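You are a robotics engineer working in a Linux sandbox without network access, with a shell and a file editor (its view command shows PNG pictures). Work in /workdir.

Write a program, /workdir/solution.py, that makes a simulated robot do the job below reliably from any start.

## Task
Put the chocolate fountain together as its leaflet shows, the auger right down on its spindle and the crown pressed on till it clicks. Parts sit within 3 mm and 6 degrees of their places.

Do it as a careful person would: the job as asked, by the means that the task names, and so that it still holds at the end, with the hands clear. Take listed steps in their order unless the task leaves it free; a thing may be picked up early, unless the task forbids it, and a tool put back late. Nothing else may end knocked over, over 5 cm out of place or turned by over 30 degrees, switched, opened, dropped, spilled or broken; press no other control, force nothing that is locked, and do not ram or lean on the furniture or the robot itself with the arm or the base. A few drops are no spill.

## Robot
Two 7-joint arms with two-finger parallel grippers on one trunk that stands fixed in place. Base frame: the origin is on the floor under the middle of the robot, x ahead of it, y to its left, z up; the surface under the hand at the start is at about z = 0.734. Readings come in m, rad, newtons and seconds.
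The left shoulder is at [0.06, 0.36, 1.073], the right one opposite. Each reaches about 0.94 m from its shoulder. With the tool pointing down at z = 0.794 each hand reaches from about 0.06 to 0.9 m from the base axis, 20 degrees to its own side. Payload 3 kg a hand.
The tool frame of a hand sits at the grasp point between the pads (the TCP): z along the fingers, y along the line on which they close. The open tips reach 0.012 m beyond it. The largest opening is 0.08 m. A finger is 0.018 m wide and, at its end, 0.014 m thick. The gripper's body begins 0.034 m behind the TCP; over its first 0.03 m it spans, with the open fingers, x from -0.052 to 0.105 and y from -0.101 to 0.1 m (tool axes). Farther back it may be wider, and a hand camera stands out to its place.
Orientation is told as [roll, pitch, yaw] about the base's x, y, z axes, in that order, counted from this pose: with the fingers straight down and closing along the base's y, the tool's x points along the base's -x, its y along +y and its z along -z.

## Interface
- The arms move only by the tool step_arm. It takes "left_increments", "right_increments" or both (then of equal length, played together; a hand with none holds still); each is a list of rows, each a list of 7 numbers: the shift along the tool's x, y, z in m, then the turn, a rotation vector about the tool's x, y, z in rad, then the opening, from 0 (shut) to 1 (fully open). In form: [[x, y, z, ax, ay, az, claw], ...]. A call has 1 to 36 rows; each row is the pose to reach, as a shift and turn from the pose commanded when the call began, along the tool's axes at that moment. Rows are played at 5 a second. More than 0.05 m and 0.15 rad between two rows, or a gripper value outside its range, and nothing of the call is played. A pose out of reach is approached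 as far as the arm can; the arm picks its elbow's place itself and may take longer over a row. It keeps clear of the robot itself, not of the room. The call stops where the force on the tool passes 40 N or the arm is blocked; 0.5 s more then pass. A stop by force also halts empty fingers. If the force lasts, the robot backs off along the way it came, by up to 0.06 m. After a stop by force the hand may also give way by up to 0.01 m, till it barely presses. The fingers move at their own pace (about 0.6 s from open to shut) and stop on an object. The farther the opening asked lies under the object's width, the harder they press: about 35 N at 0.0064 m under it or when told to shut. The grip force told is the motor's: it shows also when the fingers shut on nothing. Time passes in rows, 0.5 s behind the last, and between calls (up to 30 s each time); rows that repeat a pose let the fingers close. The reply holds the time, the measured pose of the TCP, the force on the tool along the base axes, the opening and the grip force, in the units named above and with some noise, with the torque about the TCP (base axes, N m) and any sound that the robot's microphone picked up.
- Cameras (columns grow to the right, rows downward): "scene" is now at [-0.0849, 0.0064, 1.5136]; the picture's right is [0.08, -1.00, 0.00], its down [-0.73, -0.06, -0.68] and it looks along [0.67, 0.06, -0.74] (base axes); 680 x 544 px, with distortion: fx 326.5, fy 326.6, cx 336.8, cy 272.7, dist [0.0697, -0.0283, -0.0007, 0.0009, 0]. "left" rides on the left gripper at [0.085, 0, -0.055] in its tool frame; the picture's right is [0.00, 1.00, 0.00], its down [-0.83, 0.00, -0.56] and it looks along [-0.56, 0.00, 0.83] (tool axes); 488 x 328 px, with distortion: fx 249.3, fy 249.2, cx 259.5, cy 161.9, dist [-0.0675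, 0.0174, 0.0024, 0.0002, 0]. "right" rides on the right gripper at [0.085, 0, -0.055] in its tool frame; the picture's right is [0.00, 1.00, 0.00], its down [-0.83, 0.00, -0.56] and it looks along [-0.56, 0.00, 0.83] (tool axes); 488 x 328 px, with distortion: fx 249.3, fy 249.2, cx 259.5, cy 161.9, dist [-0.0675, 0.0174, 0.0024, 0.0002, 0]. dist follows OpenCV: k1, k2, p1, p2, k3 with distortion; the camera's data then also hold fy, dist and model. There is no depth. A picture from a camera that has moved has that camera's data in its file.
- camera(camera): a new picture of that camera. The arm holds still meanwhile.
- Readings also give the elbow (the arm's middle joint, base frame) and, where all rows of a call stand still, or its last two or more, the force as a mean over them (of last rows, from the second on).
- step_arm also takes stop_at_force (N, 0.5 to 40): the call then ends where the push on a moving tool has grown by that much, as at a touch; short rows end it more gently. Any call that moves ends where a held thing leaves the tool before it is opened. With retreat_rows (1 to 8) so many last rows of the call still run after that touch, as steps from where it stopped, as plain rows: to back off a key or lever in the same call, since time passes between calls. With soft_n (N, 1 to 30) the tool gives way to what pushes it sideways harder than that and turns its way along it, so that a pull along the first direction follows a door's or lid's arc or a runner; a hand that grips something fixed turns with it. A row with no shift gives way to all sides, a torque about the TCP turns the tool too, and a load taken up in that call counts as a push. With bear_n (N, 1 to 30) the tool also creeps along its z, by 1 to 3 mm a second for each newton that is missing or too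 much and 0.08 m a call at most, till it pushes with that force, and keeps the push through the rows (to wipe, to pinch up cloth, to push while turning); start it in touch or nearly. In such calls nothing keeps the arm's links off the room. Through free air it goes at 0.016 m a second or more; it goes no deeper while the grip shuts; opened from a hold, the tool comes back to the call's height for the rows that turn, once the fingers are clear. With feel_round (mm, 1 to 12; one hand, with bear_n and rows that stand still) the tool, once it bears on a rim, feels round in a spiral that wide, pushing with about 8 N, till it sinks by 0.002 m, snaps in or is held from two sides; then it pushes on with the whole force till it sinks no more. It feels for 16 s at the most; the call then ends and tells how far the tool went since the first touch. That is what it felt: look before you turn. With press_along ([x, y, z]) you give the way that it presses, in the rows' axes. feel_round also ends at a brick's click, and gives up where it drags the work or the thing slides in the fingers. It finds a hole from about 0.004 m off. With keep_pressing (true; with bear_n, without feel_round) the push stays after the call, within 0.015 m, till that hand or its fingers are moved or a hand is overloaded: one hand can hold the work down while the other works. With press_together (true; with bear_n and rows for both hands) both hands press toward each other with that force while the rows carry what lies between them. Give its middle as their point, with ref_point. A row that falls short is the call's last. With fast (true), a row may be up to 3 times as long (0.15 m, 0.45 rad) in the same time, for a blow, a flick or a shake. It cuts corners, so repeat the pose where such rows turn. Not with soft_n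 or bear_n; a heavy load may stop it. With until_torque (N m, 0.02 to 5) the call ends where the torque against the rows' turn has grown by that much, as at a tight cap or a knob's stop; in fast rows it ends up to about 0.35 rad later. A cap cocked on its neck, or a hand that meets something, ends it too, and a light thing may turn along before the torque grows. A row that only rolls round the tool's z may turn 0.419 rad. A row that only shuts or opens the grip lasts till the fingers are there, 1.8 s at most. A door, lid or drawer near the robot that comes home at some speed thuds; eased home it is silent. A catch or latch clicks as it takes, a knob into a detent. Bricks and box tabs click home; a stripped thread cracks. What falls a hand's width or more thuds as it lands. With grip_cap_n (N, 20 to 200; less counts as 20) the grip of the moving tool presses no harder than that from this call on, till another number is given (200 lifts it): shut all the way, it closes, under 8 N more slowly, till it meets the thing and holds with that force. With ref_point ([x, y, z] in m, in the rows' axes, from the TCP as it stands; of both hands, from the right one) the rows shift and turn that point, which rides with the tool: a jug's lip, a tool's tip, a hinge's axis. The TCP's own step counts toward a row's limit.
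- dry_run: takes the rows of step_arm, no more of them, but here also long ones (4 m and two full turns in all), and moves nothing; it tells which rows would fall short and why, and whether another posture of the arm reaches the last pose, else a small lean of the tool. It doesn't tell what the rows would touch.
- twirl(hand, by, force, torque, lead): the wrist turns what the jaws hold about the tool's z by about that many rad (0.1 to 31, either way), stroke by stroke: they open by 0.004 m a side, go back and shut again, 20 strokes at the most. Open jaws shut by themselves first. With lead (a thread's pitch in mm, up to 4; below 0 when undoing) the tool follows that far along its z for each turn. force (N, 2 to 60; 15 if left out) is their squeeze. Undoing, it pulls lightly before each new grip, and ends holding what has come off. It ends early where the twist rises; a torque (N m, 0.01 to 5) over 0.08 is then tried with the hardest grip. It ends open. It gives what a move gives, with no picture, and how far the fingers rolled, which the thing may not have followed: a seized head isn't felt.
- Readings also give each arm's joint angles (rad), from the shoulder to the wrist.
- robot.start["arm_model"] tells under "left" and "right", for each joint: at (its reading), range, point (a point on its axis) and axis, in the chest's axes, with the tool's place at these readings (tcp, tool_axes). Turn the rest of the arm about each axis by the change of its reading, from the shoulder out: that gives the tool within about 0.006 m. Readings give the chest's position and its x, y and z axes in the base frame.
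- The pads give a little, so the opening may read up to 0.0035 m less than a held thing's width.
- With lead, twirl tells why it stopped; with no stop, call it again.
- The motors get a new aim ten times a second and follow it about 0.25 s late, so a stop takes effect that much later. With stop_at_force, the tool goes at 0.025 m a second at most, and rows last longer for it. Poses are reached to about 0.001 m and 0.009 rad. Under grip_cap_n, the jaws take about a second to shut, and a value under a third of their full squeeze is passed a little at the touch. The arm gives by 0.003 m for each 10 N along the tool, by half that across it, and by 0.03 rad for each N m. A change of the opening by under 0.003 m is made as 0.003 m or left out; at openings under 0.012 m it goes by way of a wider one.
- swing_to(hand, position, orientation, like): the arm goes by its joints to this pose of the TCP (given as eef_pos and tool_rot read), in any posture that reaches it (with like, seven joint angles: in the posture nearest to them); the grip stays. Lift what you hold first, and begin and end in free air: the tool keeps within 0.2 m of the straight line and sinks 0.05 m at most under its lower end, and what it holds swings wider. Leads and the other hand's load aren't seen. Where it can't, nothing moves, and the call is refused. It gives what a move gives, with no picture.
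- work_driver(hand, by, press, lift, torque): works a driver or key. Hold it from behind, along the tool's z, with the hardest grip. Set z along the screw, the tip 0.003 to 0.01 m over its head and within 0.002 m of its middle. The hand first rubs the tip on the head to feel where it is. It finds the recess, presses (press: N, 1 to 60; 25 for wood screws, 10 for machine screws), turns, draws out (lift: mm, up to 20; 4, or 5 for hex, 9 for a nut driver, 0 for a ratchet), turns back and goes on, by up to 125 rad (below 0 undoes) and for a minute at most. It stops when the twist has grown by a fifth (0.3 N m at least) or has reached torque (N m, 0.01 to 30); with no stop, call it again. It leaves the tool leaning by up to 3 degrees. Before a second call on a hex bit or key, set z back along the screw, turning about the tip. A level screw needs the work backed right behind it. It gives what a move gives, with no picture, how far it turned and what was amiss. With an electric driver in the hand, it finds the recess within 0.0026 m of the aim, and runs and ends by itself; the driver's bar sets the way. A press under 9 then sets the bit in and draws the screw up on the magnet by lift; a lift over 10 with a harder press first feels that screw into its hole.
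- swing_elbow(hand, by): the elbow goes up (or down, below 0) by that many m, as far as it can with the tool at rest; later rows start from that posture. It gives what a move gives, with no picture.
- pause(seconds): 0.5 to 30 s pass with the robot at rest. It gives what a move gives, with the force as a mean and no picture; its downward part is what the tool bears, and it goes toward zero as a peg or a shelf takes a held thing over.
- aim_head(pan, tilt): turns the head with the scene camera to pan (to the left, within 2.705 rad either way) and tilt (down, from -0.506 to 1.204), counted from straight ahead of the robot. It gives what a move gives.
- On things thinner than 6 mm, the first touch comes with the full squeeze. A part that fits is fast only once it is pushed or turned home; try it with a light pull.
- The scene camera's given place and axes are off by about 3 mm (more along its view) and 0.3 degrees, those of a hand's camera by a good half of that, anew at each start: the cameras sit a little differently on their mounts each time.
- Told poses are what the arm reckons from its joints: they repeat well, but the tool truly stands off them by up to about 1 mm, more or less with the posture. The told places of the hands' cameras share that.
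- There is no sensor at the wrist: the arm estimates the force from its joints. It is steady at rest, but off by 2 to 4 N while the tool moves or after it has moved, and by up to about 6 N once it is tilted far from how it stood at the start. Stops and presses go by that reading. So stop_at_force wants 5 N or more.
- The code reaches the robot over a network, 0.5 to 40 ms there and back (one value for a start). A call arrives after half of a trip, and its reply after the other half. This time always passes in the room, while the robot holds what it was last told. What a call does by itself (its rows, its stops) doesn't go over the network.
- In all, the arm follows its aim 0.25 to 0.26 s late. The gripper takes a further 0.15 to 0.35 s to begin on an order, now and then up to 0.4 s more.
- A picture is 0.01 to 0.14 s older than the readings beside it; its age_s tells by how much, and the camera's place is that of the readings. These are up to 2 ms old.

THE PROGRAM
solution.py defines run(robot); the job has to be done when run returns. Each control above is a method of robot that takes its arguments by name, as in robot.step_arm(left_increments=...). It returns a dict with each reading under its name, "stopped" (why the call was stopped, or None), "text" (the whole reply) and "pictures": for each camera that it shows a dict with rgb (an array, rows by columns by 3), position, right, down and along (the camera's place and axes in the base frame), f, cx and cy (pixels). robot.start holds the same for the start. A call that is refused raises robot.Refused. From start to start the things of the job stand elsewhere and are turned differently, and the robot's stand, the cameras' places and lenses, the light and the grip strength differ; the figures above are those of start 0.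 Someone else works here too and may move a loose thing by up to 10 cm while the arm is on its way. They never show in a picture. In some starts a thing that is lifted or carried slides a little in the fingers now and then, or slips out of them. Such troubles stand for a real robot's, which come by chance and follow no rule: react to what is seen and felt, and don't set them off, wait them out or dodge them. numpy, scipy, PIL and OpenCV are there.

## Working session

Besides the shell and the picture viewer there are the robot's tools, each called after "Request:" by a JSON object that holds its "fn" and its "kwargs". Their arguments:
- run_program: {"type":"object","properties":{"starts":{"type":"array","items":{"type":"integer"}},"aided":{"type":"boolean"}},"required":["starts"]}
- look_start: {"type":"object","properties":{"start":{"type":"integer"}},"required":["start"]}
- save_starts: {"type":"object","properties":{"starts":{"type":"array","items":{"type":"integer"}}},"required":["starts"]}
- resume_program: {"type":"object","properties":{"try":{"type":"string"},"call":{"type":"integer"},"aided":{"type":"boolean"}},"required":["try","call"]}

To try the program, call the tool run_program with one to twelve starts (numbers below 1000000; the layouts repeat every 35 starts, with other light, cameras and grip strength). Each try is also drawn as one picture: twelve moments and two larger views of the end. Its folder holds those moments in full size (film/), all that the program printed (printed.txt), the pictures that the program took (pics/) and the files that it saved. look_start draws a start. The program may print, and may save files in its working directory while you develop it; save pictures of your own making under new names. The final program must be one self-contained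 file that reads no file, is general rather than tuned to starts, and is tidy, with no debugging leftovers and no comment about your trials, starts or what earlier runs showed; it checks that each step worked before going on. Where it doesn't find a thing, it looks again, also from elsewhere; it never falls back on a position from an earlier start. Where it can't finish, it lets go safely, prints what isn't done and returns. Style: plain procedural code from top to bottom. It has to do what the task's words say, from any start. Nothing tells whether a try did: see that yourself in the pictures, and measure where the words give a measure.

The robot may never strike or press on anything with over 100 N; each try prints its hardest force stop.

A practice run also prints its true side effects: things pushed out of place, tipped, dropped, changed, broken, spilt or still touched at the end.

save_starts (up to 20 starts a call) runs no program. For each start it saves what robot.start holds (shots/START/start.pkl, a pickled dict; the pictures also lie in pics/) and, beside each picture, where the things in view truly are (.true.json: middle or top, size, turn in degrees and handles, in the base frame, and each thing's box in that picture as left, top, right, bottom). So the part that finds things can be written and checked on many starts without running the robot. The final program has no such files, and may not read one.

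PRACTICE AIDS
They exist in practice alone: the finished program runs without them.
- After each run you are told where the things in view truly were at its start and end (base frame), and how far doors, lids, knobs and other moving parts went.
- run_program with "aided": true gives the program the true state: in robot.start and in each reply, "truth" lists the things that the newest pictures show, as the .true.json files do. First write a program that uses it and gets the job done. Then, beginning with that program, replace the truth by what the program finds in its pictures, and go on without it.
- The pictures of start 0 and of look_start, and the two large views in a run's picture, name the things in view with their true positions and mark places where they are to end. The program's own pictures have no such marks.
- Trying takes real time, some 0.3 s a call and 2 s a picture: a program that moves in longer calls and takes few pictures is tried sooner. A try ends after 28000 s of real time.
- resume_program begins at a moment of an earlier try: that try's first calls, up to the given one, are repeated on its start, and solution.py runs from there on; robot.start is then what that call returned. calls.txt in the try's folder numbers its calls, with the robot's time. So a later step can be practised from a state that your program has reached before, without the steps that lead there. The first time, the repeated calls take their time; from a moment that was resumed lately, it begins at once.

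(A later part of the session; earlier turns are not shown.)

View /workdir/pics/m0.png

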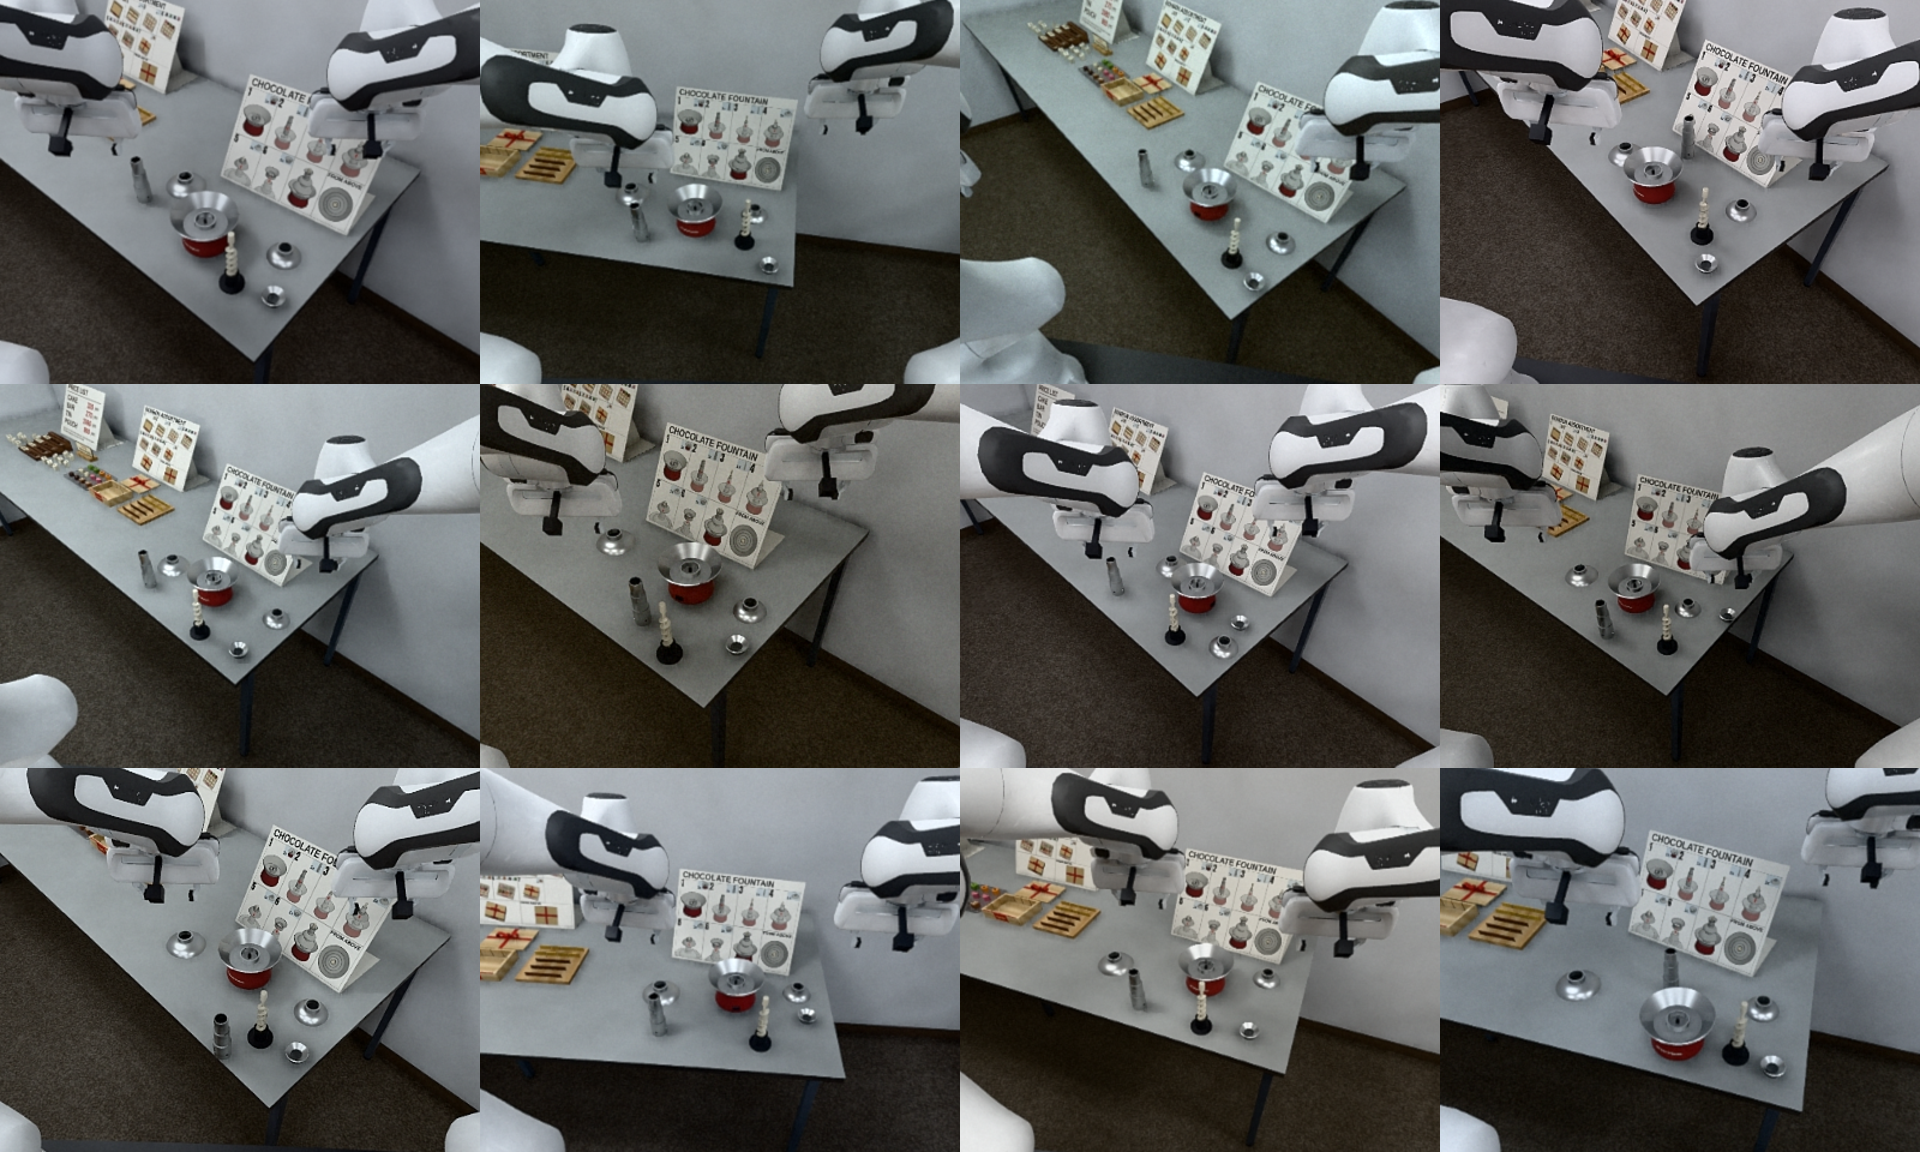

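```bash
cd /workdir; cat > summ.py <<'E'
import json,pickle,numpy as np
sizes=set()
for s in range(35):
    T={}
    for c in ['scene','left','right']:
        for t in json.load(open(f'shots/{s}/pics/000_{c}.true.json'))['things']:
            T.setdefault(t['name'],t)
    st=pickle.load(open(f'shots/{s}/start.pkl','rb'))
    o=f"{s:2d} z{T['fountain base']['foot_top_z'][0]:.3f} "
    for n,a in [('fountain base','B'),('fountain column','C'),('fountain auger','A'),('large fountain tier','L'),('small fountain tier','S'),('fountain crown','K'),('fountain leaflet','lf')]:
        if n in T:
            o+=f"{a}({T[n]['centre'][0]:.2f},{T[n]['centre'][1]:+.2f}) "
            sizes.add((n,tuple(T[n]['size']),T[n]['tilt']))
        else: o+=f"{a}(--) "
    if 'fountain leaflet' in T: o+=str(T['fountain leaflet']['yaw'])
    print(o,[n for n in T if 'fountain' not in n and n!='auger stand'] or '')
print(sizes)
E
python3 summ.py
```

```text
 0 z0.734 B(0.59,+0.14) C(0.74,+0.34) A(0.46,+0.06) L(0.80,+0.23) S(0.55,-0.06) K(0.42,-0.04) lf(0.82,-0.10) -121.0 
 1 z0.720 B(0.66,+0.09) C(0.60,+0.26) A(0.58,-0.06) L(0.80,+0.33) S(0.71,-0.10) K(0.49,-0.13) lf(--)  
 2 z0.731 B(0.66,+0.08) C(0.74,+0.32) A(0.46,-0.01) L(0.89,+0.19) S(0.54,-0.15) K(0.39,-0.07) lf(0.84,-0.17) -124.0 
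 3 z0.721 B(0.72,+0.20) C(0.90,+0.13) A(0.56,+0.04) L(0.87,+0.33) S(0.67,-0.06) K(0.46,+0.02) lf(--)  
 4 z0.729 B(0.76,+0.15) C(0.79,+0.39) A(0.58,+0.18) L(0.90,+0.33) S(0.66,-0.06) K(0.51,+0.05) lf(--)  
 5 z0.738 B(0.70,+0.08) C(0.59,+0.20) A(0.48,+0.13) L(0.91,+0.33) S(0.62,-0.07) K(0.50,-0.04) lf(--)  
 6 z0.735 B(0.72,+0.04) C(0.75,+0.31) A(0.56,+0.10) L(0.90,+0.14) S(0.52,-0.05) K(0.61,-0.10) lf(--)  
 7 z0.721 B(0.73,+0.11) C(0.58,+0.20) A(0.53,+0.01) L(0.87,+0.32) S(0.69,-0.07) K(0.64,-0.19) lf(--)  
 8 z0.722 B(0.65,-0.01) C(0.39,+0.05) A(0.43,-0.04) L(0.77,+0.19) S(0.52,-0.17) K(0.38,-0.12) lf(0.80,-0.18) -135.0 
 9 z0.740 B(0.74,+0.09) C(0.57,+0.29) A(0.57,-0.00) L(0.72,+0.33) S(0.79,-0.10) K(0.68,-0.13) lf(--)  
10 z0.725 B(0.74,+0.08) C(0.61,+0.27) A(0.55,+0.07) L(0.80,+0.39) S(0.78,-0.12) K(0.54,-0.07) lf(--)  
11 z0.738 B(0.51,+0.10) C(0.67,+0.14) A(0.49,-0.04) L(0.66,+0.39) S(0.64,-0.10) K(0.46,-0.13) lf(--)  
12 z0.732 B(0.75,+0.11) C(0.59,+0.05) A(0.68,-0.08) L(0.56,+0.23) S(0.83,-0.04) K(0.76,-0.15) lf(--)  
13 z0.725 B(0.65,+0.04) C(0.55,+0.19) A(0.44,-0.02) L(0.82,+0.23) S(0.50,-0.19) K(0.35,-0.09) lf(0.81,-0.23) -120.0 
14 z0.739 B(0.65,+0.12) C(0.45,+0.02) A(0.45,-0.08) L(0.62,+0.35) S(0.66,-0.09) K(0.49,-0.19) lf(--)  
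15 z0.733 B(0.61,+0.17) C(0.78,+0.08) A(0.51,+0.05) L(0.83,+0.29) S(0.69,-0.06) K(0.57,-0.01) lf(0.92,-0.08) -131.0 
16 z0.723 B(0.68,-0.11) C(0.71,+0.11) A(0.47,-0.15) L(0.87,-0.04) S(0.55,-0.28) K(0.33,-0.12) lf(0.79,-0.35) -149.0 
17 z0.739 B(0.63,+0.11) C(0.73,+0.28) A(0.55,-0.04) L(0.88,+0.22) S(0.69,-0.14) K(0.50,-0.11) lf(0.91,-0.20) -125.0 
18 z0.727 B(0.70,+0.08) C(0.64,+0.23) A(0.49,+0.10) L(0.81,+0.33) S(0.70,-0.11) K(0.58,-0.17) lf(0.91,-0.14) -123.0 
19 z0.735 B(0.66,+0.12) C(0.53,+0.17) A(0.54,-0.01) L(0.69,+0.33) S(0.61,-0.15) K(0.50,-0.10) lf(--)  
20 z0.727 B(0.67,+0.04) C(0.69,+0.25) A(0.47,-0.04) L(0.86,+0.16) S(0.56,-0.14) K(0.50,-0.24) lf(0.88,-0.16) -132.0 
21 z0.724 B(0.65,+0.08) C(0.58,+0.29) A(0.41,+0.09) L(0.73,+0.34) S(0.58,-0.11) K(0.50,-0.02) lf(--)  
22 z0.726 B(0.68,+0.14) C(0.60,+0.01) A(0.49,+0.08) L(0.80,+0.35) S(0.58,-0.10) K(0.47,-0.04) lf(0.85,-0.05) -117.0 
23 z0.722 B(0.71,+0.03) C(0.60,+0.12) A(0.47,+0.03) L(0.90,+0.18) S(0.58,-0.18) K(0.55,-0.06) lf(0.90,-0.16) -147.0 
24 z0.730 B(0.69,+0.01) C(0.54,+0.11) A(0.52,-0.04) L(0.83,+0.15) S(0.56,-0.20) K(0.45,-0.11) lf(0.82,-0.25) -138.0 
25 z0.734 B(0.68,-0.00) C(0.59,+0.12) A(0.49,+0.03) L(0.87,+0.18) S(0.62,-0.16) K(0.51,-0.11) lf(0.89,-0.23) -119.0 
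26 z0.738 B(0.66,+0.18) C(0.75,+0.28) A(0.49,+0.20) L(0.82,+0.44) S(0.60,-0.03) K(0.49,+0.07) lf(--)  
27 z0.730 B(0.69,+0.12) C(0.76,+0.26) A(0.55,+0.02) L(0.91,+0.24) S(0.70,-0.15) K(0.57,-0.11) lf(--)  
28 z0.728 B(0.73,+0.09) C(0.71,+0.34) A(0.50,+0.02) L(0.88,+0.25) S(0.60,-0.03) K(0.45,-0.07) lf(0.85,-0.18) -137.0 
29 z0.725 B(0.68,+0.04) C(0.58,+0.21) A(0.49,+0.06) L(0.81,+0.23) S(0.59,-0.12) K(0.45,-0.03) lf(0.92,-0.12) -142.0 
30 z0.736 B(0.68,+0.11) C(0.61,+0.32) A(0.57,-0.01) L(0.74,+0.31) S(0.77,-0.12) K(0.66,-0.10) lf(--)  
31 z0.727 B(0.58,+0.09) C(0.53,+0.24) A(0.43,-0.04) L(0.70,+0.30) S(0.64,-0.11) K(0.54,-0.11) lf(--)  
32 z0.725 B(0.69,+0.27) C(0.55,+0.36) A(0.50,+0.25) L(0.73,+0.51) S(0.41,+0.12) K(0.57,+0.10) lf(--)  
33 z0.729 B(0.69,+0.11) C(0.72,+0.31) A(0.55,-0.01) L(0.89,+0.29) S(0.63,-0.12) K(0.45,+0.01) lf(0.96,-0.05) -132.0 
34 z0.740 B(0.61,+0.12) C(0.51,+0.38) A(0.57,-0.04) L(0.67,+0.36) S(0.71,-0.11) K(0.46,-0.11) lf(--)  
{('large fountain tier', (0.123, 0.123, 0.038), 0), ('fountain auger', (0.024, 0.024, 0.17), 0), ('fountain leaflet', (0.42, 0.193, 0.265), 0), ('fountain column', (0.044, 0.044, 0.14), 0), ('fountain crown', (0.056, 0.056, 0.022), 0), ('small fountain tier', (0.091, 0.091, 0.034), 0), ('fountain base', (0.172, 0.172, 0.098), 0)}
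```

View /workdir/pics/m1.png

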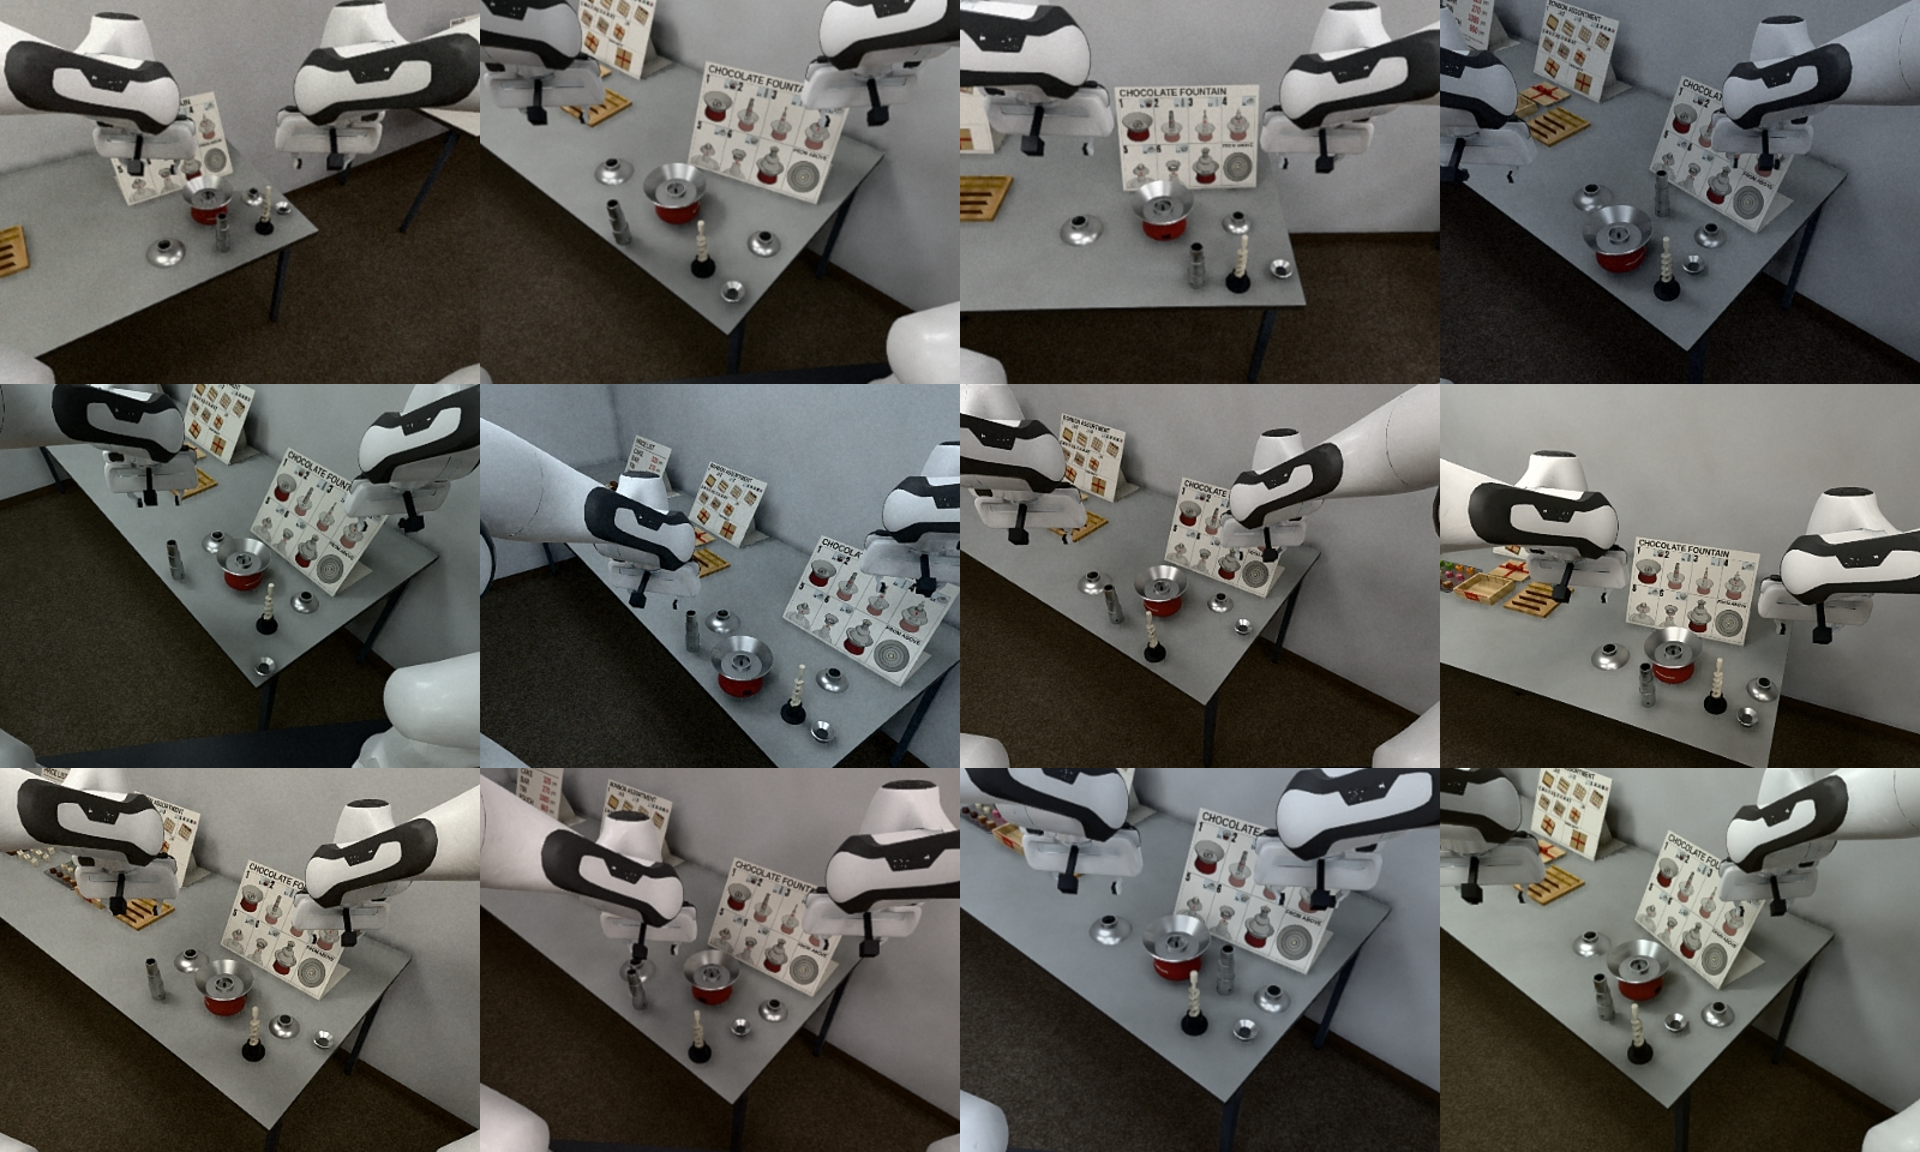

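```bash
mkdir -p /workdir/dev; cd /workdir; cat > dev/lib0.py <<'E'
import numpy as np, cv2, pickle
from scipy.spatial.transform import Rotation as Rot
R0=np.diag([-1.,1.,-1.])
S={}
def upd(r):
    S['r']=r
    return r
def pose(h,r=None):
    r=r or S['r']
    return np.array(r[h+'_eef_pos']),Rot.from_euler('xyz',r[h+'_tool_rot']).as_matrix()@R0
def ori(yaw,tilt=0.):
    return Rot.from_euler('yz',[-tilt,yaw]).as_matrix()@R0
def move(robot,h,p,R=None,g=None,step=0.04,hold=0,**kw):
    p0,Rc=pose(h)
    if R is None:R=Rc
    if g is not None:S['g'+h]=g
    g=S.get('g'+h,1.)
    d=Rc.T@(np.array(p)-p0); w=Rot.from_matrix(Rc.T@R).as_rotvec()
    n=int(max(1,np.ceil(np.linalg.norm(d)/step),np.ceil(np.linalg.norm(w)/0.13)))
    n=min(n,36-hold)
    rows=[[*map(float,d*k/n),*map(float,w*k/n),g] for k in range(1,n+1)]
    rows+=[rows[-1]]*hold
    r=upd(robot.step_arm(**{h+'_increments':rows},**kw))
    p1,R1=pose(h)
    print(f"t={r['time']:.1f} {h} at",p1,'err mm',np.round((p1-p)*1000,1),'rot err',np.round(Rot.from_matrix(R1@R.T).as_rotvec(),3),'F',r[h+'_force'],'gap',r[h+'_finger_gap'],r[h+'_grip_force'],r['stopped'],r.get('sound',''))
    return r
def view(robot,h,target,yaw,tilt,dist):
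    R=ori(yaw,tilt)
    c=np.array(target)-R@np.array([-0.56,0,0.83])*dist
    p=c-R@np.array([0.085,0,-0.055])
    move(robot,h,p,R)
    return robot.camera(camera=h)
def truth(r):
    return {t['name']:t for t in r['truth']}
E
cat > dev/e1.py <<'E'
def run(robot):
    upd(robot.start)
    print(robot.start['truth'])
    r=move(robot,'left',[0.45,0.45,1.1])
    print(r['text']); print([k for k in r], list(r['pictures']))
    c=np.array([0.824,-0.095,0.867]); a=np.radians(-121); ex=np.array([np.cos(a),np.sin(a),0]); yaw=a+np.pi/2
    f=np.array([np.cos(yaw),np.sin(yaw),0])
    c=c-f*0.03
    r=view(robot,'right',c,yaw,0.35,0.33)
    print(r['text']); print([k for k in r], list(r['pictures']))
    for dz in (0.055,-0.055):
        for dx in (-0.1,0.1):
            view(robot,'right',c+ex*dx+np.array([0,0,dz])+f*dz*0.4,yaw,0.3,0.2)
    move(robot,'right',[0.5,-0.3,1.1],ori(0))
    for t,dists in (((0.591,0.141,0.82),(0.2,0.14)),((0.736,0.342,0.83),(0.22,)),((0.802,0.232,0.76),(0.2,))):
        move(robot,'left',[t[0],t[1],1.0],ori(0))
        for d in dists: view(robot,'left',t,0,0,d)
        move(robot,'left',[t[0],t[1],1.0],ori(0))
    view(robot,'left',(0.591,0.141,0.82),0,-0.55,0.15)
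    move(robot,'left',[0.55,0.34,1.0],ori(0))
    view(robot,'left',(0.736,0.342,0.81),0,0.5,0.19)
    move(robot,'left',[0.45,0.5,1.1],ori(0))
    for t,dists in (((0.459,0.063,0.88),(0.17,)),((0.554,-0.062,0.755),(0.2,)),((0.419,-0.037,0.745),(0.26,))):
        move(robot,'right',[t[0],t[1],1.0],ori(0))
        for d in dists: view(robot,'right',t,0,0,d)
        move(robot,'right',[t[0],t[1],1.0],ori(0))
    move(robot,'right',[0.35,0.063,1.0],ori(0))
    view(robot,'right',(0.459,0.063,0.84),0,0.5,0.19)
    move(robot,'right',[0.35,0.063,1.0],ori(0))
    move(robot,'right',[0.4,-0.5,1.1],ori(0))
    robot.camera(camera='scene')
E
cat dev/lib0.py dev/e1.py > solution.py
```

```text
(no output)
```

Request:
{"fn": "run_program", "kwargs": {"starts": [0], "aided": true}}

```text
start 0: the program ran to its end; ended at 56 s after 50 calls; force stops 0; side effects: none; picture: runs/004_start0/film.png
truly, at the start (base frame, m): fountain base middle [0.591, 0.141, 0.783], turned -128.0 degrees; fountain column middle [0.736, 0.342, 0.804], turned 137.0 degrees; fountain auger middle [0.459, 0.063, 0.827], turned -132.0 degrees; large fountain tier middle [0.802, 0.232, 0.753], turned 70.0 degrees; small fountain tier middle [0.554, -0.062, 0.751], turned -9.0 degrees; fountain crown middle [0.419, -0.037, 0.745], turned -10.0 degrees; fountain leaflet middle [0.824, -0.095, 0.867], turned -121.0 degrees; auger stand middle [0.459, 0.063, 0.757], turned -132.0 degrees
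truly, at the end (base frame, m): fountain base middle [0.591, 0.141, 0.783], turned -128.0 degrees; fountain column middle [0.736, 0.342, 0.804], turned 137.0 degrees; fountain auger middle [0.459, 0.063, 0.827], turned -132.0 degrees; large fountain tier middle [0.802, 0.232, 0.753], turned 70.0 degrees; small fountain tier middle [0.554, -0.062, 0.751], turned -9.0 degrees; fountain crown middle [0.419, -0.037, 0.745], turned -10.0 degrees
t [0.7745 0.2312 0.8713] err mm [-0.5 -0.8  0.3] rot err [ 0.002 -0.002  0.002] F [-0.6, -0.5, 1.6] gap 0.08 0.0 None 
t=27.5 left at [0.8025 0.2315 0.9991] err mm [ 0.5 -0.5 -0.9] rot err [ 0.002  0.004 -0.007] F [-0.5, -1.2, 1.0] gap 0.08 0.1 None 
t=29.2 left at [0.6286 0.1404 0.8789] err mm [ 0.4 -0.6  0.2] rot err [0.    0.002 0.   ] F [1.4, -1.6, 1.0] gap 0.08 0.1 None 
t=31.9 left at [0.5501 0.3387 1.    ] err mm [ 0.1 -1.3  0. ] rot err [-0.002 -0.     0.002] F [0.8, 0.7, -0.2] gap 0.08 0.1 None 
t=34.2 left at [0.6678 0.3435 0.8898] err mm [-0.2  1.5 -0.1] rot err [ 0.006 -0.001  0.003] F [0.8, 0.5, 0.6] gap 0.08 0.0 None 
t=36.5 left at [0.4499 0.5015 1.0985] err mm [-0.1  1.5 -1.5] rot err [-0.003 -0.005 -0.   ] F [0.4, -1.6, -0.4] gap 0.08 0.1 None 
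t=39.0 right at [0.4582 0.0627 0.9993] err mm [-0.8 -0.3 -0.7] rot err [-0.004 -0.004  0.002] F [0.7, -0.2, 0.1] gap 0.08 0.1 None 
t=39.7 right at [0.4488 0.0628 0.966 ] err mm [-0.  -0.2 -0.1] rot err [ 0.002 -0.002  0.002] F [-0.1, -1.4, -0.1] gap 0.08 0.0 None 
t=40.4 right at [0.459  0.0625 1.    ] err mm [ 0.  -0.5  0. ] rot err [0.004 0.    0.002] F [0.2, 0.2, -0.2] gap 0.08 0.0 None 
t=41.7 right at [ 0.5539 -0.0617  1.0006] err mm [-0.1  0.3  0.6] rot err [-0.004  0.     0.   ] F [0.2, -0.1, 0.5] gap 0.08 0.0 None 
t=43.0 right at [ 0.5263 -0.0621  0.8661] err mm [-0.7 -0.1  0.1] rot err [ 0.002  0.002 -0.005] F [0.0, 0.3, 0.6] gap 0.08 0.0 None 
t=44.4 right at [ 0.5543 -0.0616  0.9998] err mm [ 0.3  0.4 -0.2] rot err [-0.005 -0.002 -0.005] F [-0.2, -0.3, -0.4] gap 0.08 0.1 None 
t=45.7 right at [ 0.4191 -0.0384  0.9996] err mm [ 0.1 -1.4 -0.4] rot err [0.005 0.002 0.003] F [2.1, -1.4, -0.3] gap 0.08 0.1 None 
t=46.9 right at [ 0.3579 -0.0375  0.9066] err mm [-0.5 -0.5  0.8] rot err [-0.003 -0.004  0.003] F [0.8, 0.1, 0.7] gap 0.08 0.0 None 
t=48.2 right at [ 0.4198 -0.0368  1.0003] err mm [0.8 0.2 0.3] rot err [-0.002  0.004  0.004] F [-0.2, 0.2, 0.7] gap 0.08 0.0 None 
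t=49.5 right at [0.3504 0.0631 0.9996] err mm [ 0.4  0.1 -0.4] rot err [ 0.002  0.002 -0.007] F [1.1, 1.0, 0.9] gap 0.08 0.0 None 
t=50.8 right at [0.3913 0.0637 0.92  ] err mm [0.3 0.7 0.1] rot err [ 0.002 -0.001 -0.001] F [1.5, -0.2, 0.9] gap 0.08 0.0 None 
t=52.1 right at [0.3493 0.0626 0.9999] err mm [-0.7 -0.4 -0.1] rot err [-0.002 -0.005  0.009] F [0.2, -0.7, -0.5] gap 0.08 0.1 None 
t=55.6 right at [ 0.397  -0.4997  1.0995] err mm [-3.   0.3 -0.5] rot err [ 0.005 -0.    -0.004] F [-0.3, 0.5, 1.2] gap 0.08 0.0 None
```

```bash
cd /workdir; ls runs/004_start0 runs/004_start0/pics; head -60 runs/004_start0/printed.txt | cut -c1-400; head -8 runs/004_start0/calls.txt | cut -c1-300
```

```text
runs/004_start0:
calls.txt
film
film.png
pics
printed.txt
solution.py

runs/004_start0/pics:
000_left.json
000_left.png
000_right.json
000_right.png
000_scene.json
000_scene.png
003_right.json
003_right.png
005_right.json
005_right.png
008_right.json
008_right.png
010_right.json
010_right.png
012_right.json
012_right.png
017_left.json
017_left.png
019_left.json
019_left.png
024_left.json
024_left.png
029_left.json
029_left.png
033_left.json
033_left.png
036_left.json
036_left.png
041_right.json
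041_right.png
046_right.json
046_right.png
051_right.json
051_right.png
055_right.json
055_right.png
059_scene.json
059_scene.png
[{'name': 'fountain base', 'centre': [0.591, 0.141, 0.783], 'size': [0.172, 0.172, 0.098], 'yaw': -128.0, 'tilt': 0, 'foot_top_z': [0.734, 0.832]}, {'name': 'fountain column', 'centre': [0.736, 0.342, 0.804], 'size': [0.044, 0.044, 0.14], 'yaw': 137.0, 'tilt': 0, 'foot_top_z': [0.734, 0.874]}, {'name': 'fountain auger', 'centre': [0.459, 0.063, 0.827], 'size': [0.024, 0.024, 0.17], 'yaw': -132.0, 
t=1.3 left at [0.4499 0.4501 1.1008] err mm [-0.1  0.1  0.8] rot err [-0.002 -0.002 -0.   ] F [-0.1, -1.9, 1.3] gap 0.08 0.0 None 
time: 1.3
left_eef_pos: [0.4499, 0.4501, 1.1008]
left_tool_rot: [-0.002, -0.002, 0.002]
left_force: [-0.1, -1.9, 1.3]
left_wrist_torque: [0.16, 0.02, -0.11]
left_finger_gap: 0.08
left_grip_force: 0.0
left_joint angles: [-0.119, -0.48, -0.098, 2.475, -0.047, 1.143, -0.185]
left_elbow: [-0.0139, 0.3589, 1.3908]
right_eef_pos: [0.5779, -0.1756, 1.0481]
right_tool_rot: [0.0, 0.0, 0.002]
right_force: [0.0, -0.8, -0.7]
right_wrist_torque: [0.08, 0.01, -0.03]
right_finger_gap: 0.08
right_grip_force: 0.1
right_joint angles: [0.264, 0.03, 0.079, 2.094, -0.002, 1.019, 0.344]
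right_elbow: [0.146, -0.33, 1.3862]
left joints allow a turn about the tool's z of: [4.363, -3.316]
chest position: [0.0001, -0.0001, 1.0731]
chest axes: [[1.0, 0.0, -0.0001], [0.0, 1.0, 0.0001], [0.0001, -0.0001, 1.0]]
head pan, tilt: [0.082, 0.827]
['stopped', 'text', 'time', 'left_eef_pos', 'left_tool_rot', 'left_force', 'left_wrist_torque', 'left_finger_gap', 'left_grip_force', 'left_joint angles', 'left_elbow', 'right_eef_pos', 'right_tool_rot', 'right_force', 'right_wrist_torque', 'right_finger_gap', 'right_grip_force', 'right_joint angles', 'right_elbow', "left joints allow a turn about the tool's z of", 'chest position', 'chest axes', 
t=2.8 right at [0.6536 0.0074 1.0389] err mm [0.  0.  0.5] rot err [-0.001  0.002 -0.01 ] F [0.7, -1.4, -0.2] gap 0.08 0.1 None 
taken
['stopped', 'text', 'taken', 'truth', 'pictures'] ['right']
t=4.6 right at [0.7906 0.023  1.0227] err mm [-27.8  -2.    2.6] rot err [-0.002 -0.009  0.004] F [-0.5, -0.5, 1.4] gap 0.08 0.0 None 
t=6.4 right at [ 0.7151 -0.146   1.0198] err mm [-0.3  0.4 -0.3] rot err [-0.005 -0.001  0.006] F [1.6, 1.0, -1.1] gap 0.08 0.1 None 
t=8.3 right at [0.7814 0.0478 0.9109] err mm [0.7 0.1 0.8] rot err [0.004 0.003 0.003] F [0.6, -0.7, -0.5] gap 0.08 0.0 None 
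t=10.5 right at [ 0.6767 -0.1238  0.9104] err mm [-1.  -0.   0.3] rot err [-0.001 -0.002 -0.004] F [0.9, -1.3, 0.3] gap 0.08 0.1 None 
t=12.6 right at [ 0.5005 -0.299   1.1   ] err mm [0.5 1.  0. ] rot err [ 0.005 -0.    -0.001] F [0.6, -0.3, -0.6] gap 0.08 0.1 None 
t=14.9 left at [0.5903 0.1404 0.9997] err mm [-0.7 -0.6 -0.3] rot err [0.004 0.002 0.002] F [-0.4, 1.2, 0.0] gap 0.08 0.0 None 
t=15.9 left at [0.5644 0.1414 0.9322] err mm [0.4 0.4 1.2] rot err [ 0.    -0.002  0.002] F [-0.2, -1.3, 0.6] gap 0.08 0.0 None 
t=16.9 left at [0.5977 0.141  0.8799] err mm [ 0.1  0.  -1.3] rot err [-0.005 -0.002 -0.007] F [-0.2, -0.5, 1.0] gap 0.08 0.1 None 
t=18.2 left at [0.5906 0.1407 1.0006] err mm [-0.4 -0.3  0.6] rot err [-0.     0.001  0.002] F [0.9, -1.1, -1.5] gap 0.08 0.0 None 
t=20.2 left at [0.7361 0.3427 1.    ] err mm [0.1 0.7 0. ] rot err [0.    0.003 0.   ] F [0.4, -0.5, 0.4] gap 0.08 0.0 None 
t=21.2 left at [0.6979 0.3417 0.9573] err mm [ 0.1 -0.3 -0.3] rot err [ 0.002 -0.005  0.002] F [0.6, 0.3, 1.9] gap 0.08 0.1 None 
t=22.1 left at [0.736  0.3414 1.0011] err mm [ 0.  -0.6  1.1] rot err [ 0.002  0.005 -0.   ] F [0.1, 0.1, -0.6] gap 0.08 0.0 None 
t=24.1 left at [0.8022 0.2339 0.9996] err mm [ 0.2  1.9 -0.4] rot err [-0.007 -0.004  0.002] F [-0.1, -1.6, 0.2] gap 0.08 0.0 None 
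t=26.2 left at [0.7745 0.2312 0.8713] err mm [-0.5 -0.8  0.3] rot err [ 0.002 -0.002  0.002] F [-0.6, -0.5, 1.6] gap 0.08 0.0 None 
t=27.5 left at [0.8025 0.2315 0.9991] err mm [ 0.5 -0.5 -0.9] rot err [ 0.002  0.004 -0.007] F [-0.5, -1.2, 1.0] gap 0.08 0.1 None 
t=29.2 left at [0.6286 0.1404 0.8789] err mm [ 0.4 -0.6  0.2] rot err [0.    0.002 0.   ] F [1.4, -1.6, 1.0] gap 0.08 0.1 None 
t=31.9 left at [0.5501 0.3387 1.    ] err mm [ 0.1 -1.3  0. ] rot err [-0.002 -0.     0.002] F [0.8, 0.7, -0.2] gap 0.08 0.1 None 
t=34.2 left at [0.6678 0.3435 0.8898] err mm [-0.2  1.5 -0.1] rot err [ 0.006 -0.001  0.003] F [0.8, 0.5, 0.6] gap 0.08 0.0 None 
t=36.5 left at [0.4499 0.5015 1.0985] err mm [-0.1  1.5 -1.5] rot err [-0.003 -0.005 -0.   ] F [0.4, -1.6, -0.4] gap 0.08 0.1 None 
t=39.0 right at [0.4582 0.0627 0.9993] err mm [-0.8 -0.3 -0.7] rot err [-0.004 -0.004  0.002] F [0.7, -0.2, 0.1] gap 0.08 0.1 None 
t=39.7 right at [0.4488 0.0628 0.966 ] err mm [-0.  -0.2 -0.1] rot err [ 0.002 -0.002  0.002] F [-0.1, -1.4, -0.1] gap 0.08 0.0 None 
t=40.4 right at [0.459  0.0625 1.    ] err mm [ 0.  -0.5  0. ] rot err [0.004 0.    0.002] F [0.2, 0.2, -0.2] gap 0.08 0.0 None 
t=41.7 right at [ 0.5539 -0.0617  1.0006] err mm [-0.1  0.3  0.6] rot err [-0.004  0.     0.   ] F [0.2, -0.1, 0.5] gap 0.08 0.0 None 
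t=43.0 right at [ 0.5263 -0.0621  0.8661] err mm [-0.7 -0.1  0.1] rot err [ 0.002  0.002 -0.005] F [0.0, 0.3, 0.6] gap 0.08 0.0 None 
t=44.4 right at [ 0.5543 -0.0616  0.9998] err mm [ 0.3  0.4 -0.2] rot err [-0.005 -0.002 -0.005] F [-0.2, -0.3, -0.4] gap 0.08 0.1 None 
t=45.7 right at [ 0.4191 -0.0384  0.9996] err mm [ 0.1 -1.4 -0.4] rot err [0.005 0.002 0.003] F [2.1, -1.4, -0.3] gap 0.08 0.1 None 
t=46.9 right at [ 0.3579 -0.0375  0.9066] err mm [-0.5 -0.5  0.8] rot err [-0.003 -0.004  0.003] F [0.8, 0.1, 0.7] gap 0.08 0.0 None 
t=48.2 right at [ 0.4198 -0.0368  1.0003] err mm [0.8 0.2 0.3] rot err [-0.002  0.004  0.004] F [-0.2, 0.2, 0.7] gap 0.08 0.0 None 
t=49.5 right at [0.3504 0.0631 0.9996] err mm [ 0.4  0.1 -0.4] rot err [ 0.002  0.002 -0.007] F [1.1, 1.0, 0.9] gap 0.08 0.0 None 
t=50.8 right at [0.3913 0.0637 0.92  ] err mm [0.3 0.7 0.1] rot err [ 0.002 -0.001 -0.001] F [1.5, -0.2, 0.9] gap 0.08 0.0 None 
t=52.1 right at [0.3493 0.0626 0.9999] err mm [-0.7 -0.4 -0.1] rot err [-0.002 -0.005  0.009] F [0.2, -0.7, -0.5] gap 0.08 0.1 None 
t=55.6 right at [ 0.397  -0.4997  1.0995] err mm [-3.   0.3 -0.5] rot err [ 0.005 -0.    -0.004] F [-0.3, 0.5, 1.2] gap 0.08 0.0 None 
1 1.3 s step_arm
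2 2.8 s step_arm
3 2.8 s camera
4 4.6 s step_arm
5 4.6 s camera
6 6.4 s step_arm
7 6.4 s camera
8 8.3 s step_arm
```

View /workdir/runs/004_start0/film.png

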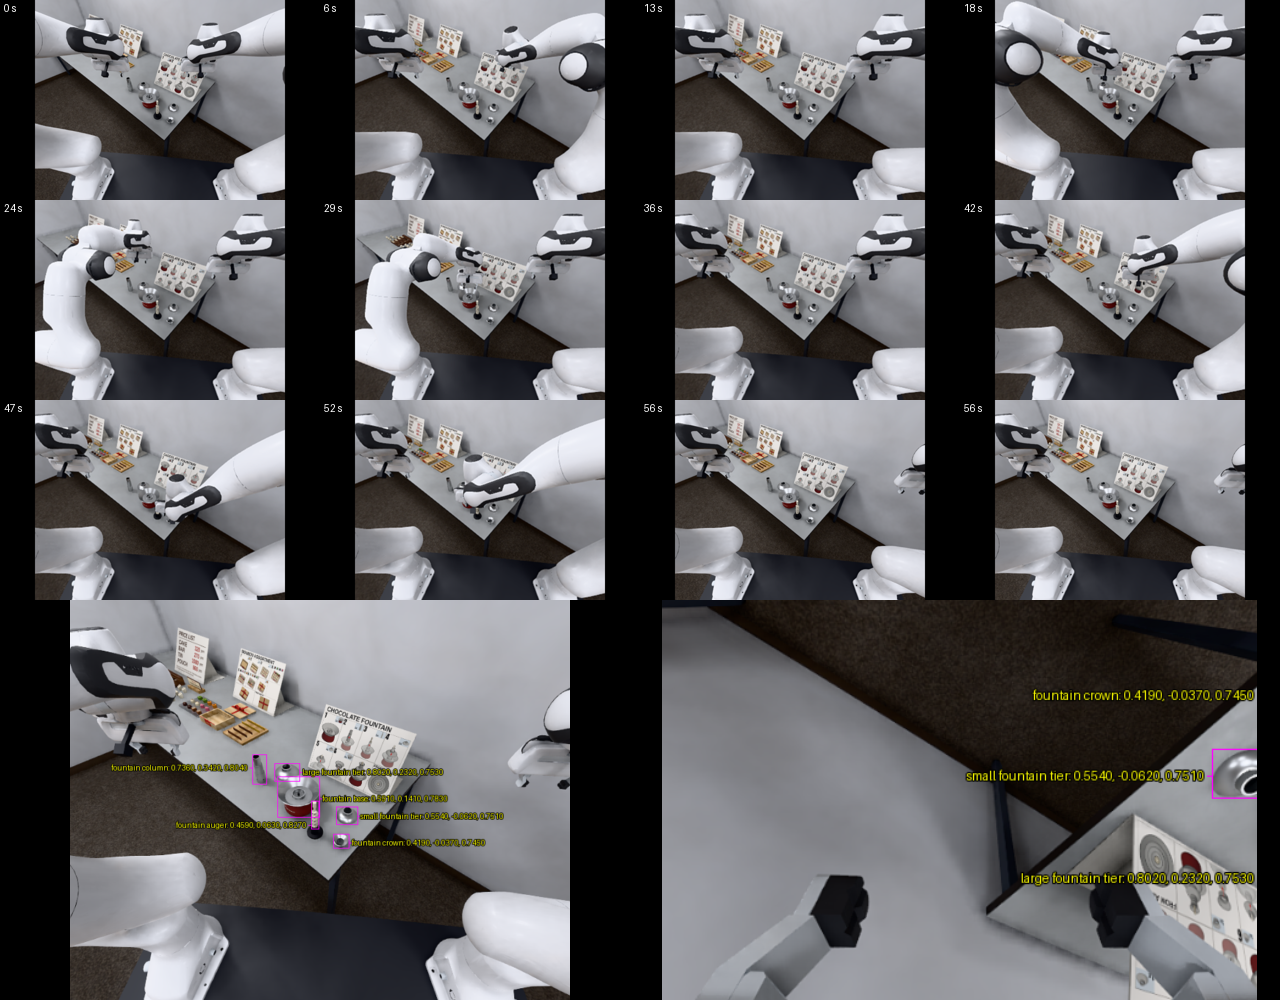

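```bash
cd /workdir; cat > dev/mont.py <<'E'
import sys
from PIL import Image, ImageDraw
def mont(files,out,cols,scale,rot=True,crop=None):
    ims=[]
    for f in files:
        im=Image.open(f).convert('RGB')
        if rot and 'scene' not in f: im=im.rotate(180)
        if crop: im=im.crop(crop)
        im=im.resize((int(im.width*scale),int(im.height*scale)),Image.LANCZOS)
        ImageDraw.Draw(im).text((3,3),f.split('/')[-1],fill=(255,255,0))
        ims.append(im)
    w=max(i.width for i in ims);h=max(i.height for i in ims)
    M=Image.new('RGB',(w*cols,h*((len(ims)+cols-1)//cols)))
    for k,im in enumerate(ims): M.paste(im,(k%cols*w,k//cols*h))
    M.save(out)
if __name__=='__main__':
    mont(sys.argv[4:],sys.argv[1],int(sys.argv[2]),float(sys.argv[3]))
E
P=runs/004_start0/pics; python3 dev/mont.py pics/a.png 2 1.8 $P/005_right.png $P/008_right.png $P/010_right.png $P/012_right.png;  python3 dev/mont.py pics/b.png 3 1.35 $P/0{17,19,33,24,36,29}_left.png $P/0{41,55,46,51}_right.png
```

```text
(no output)
```

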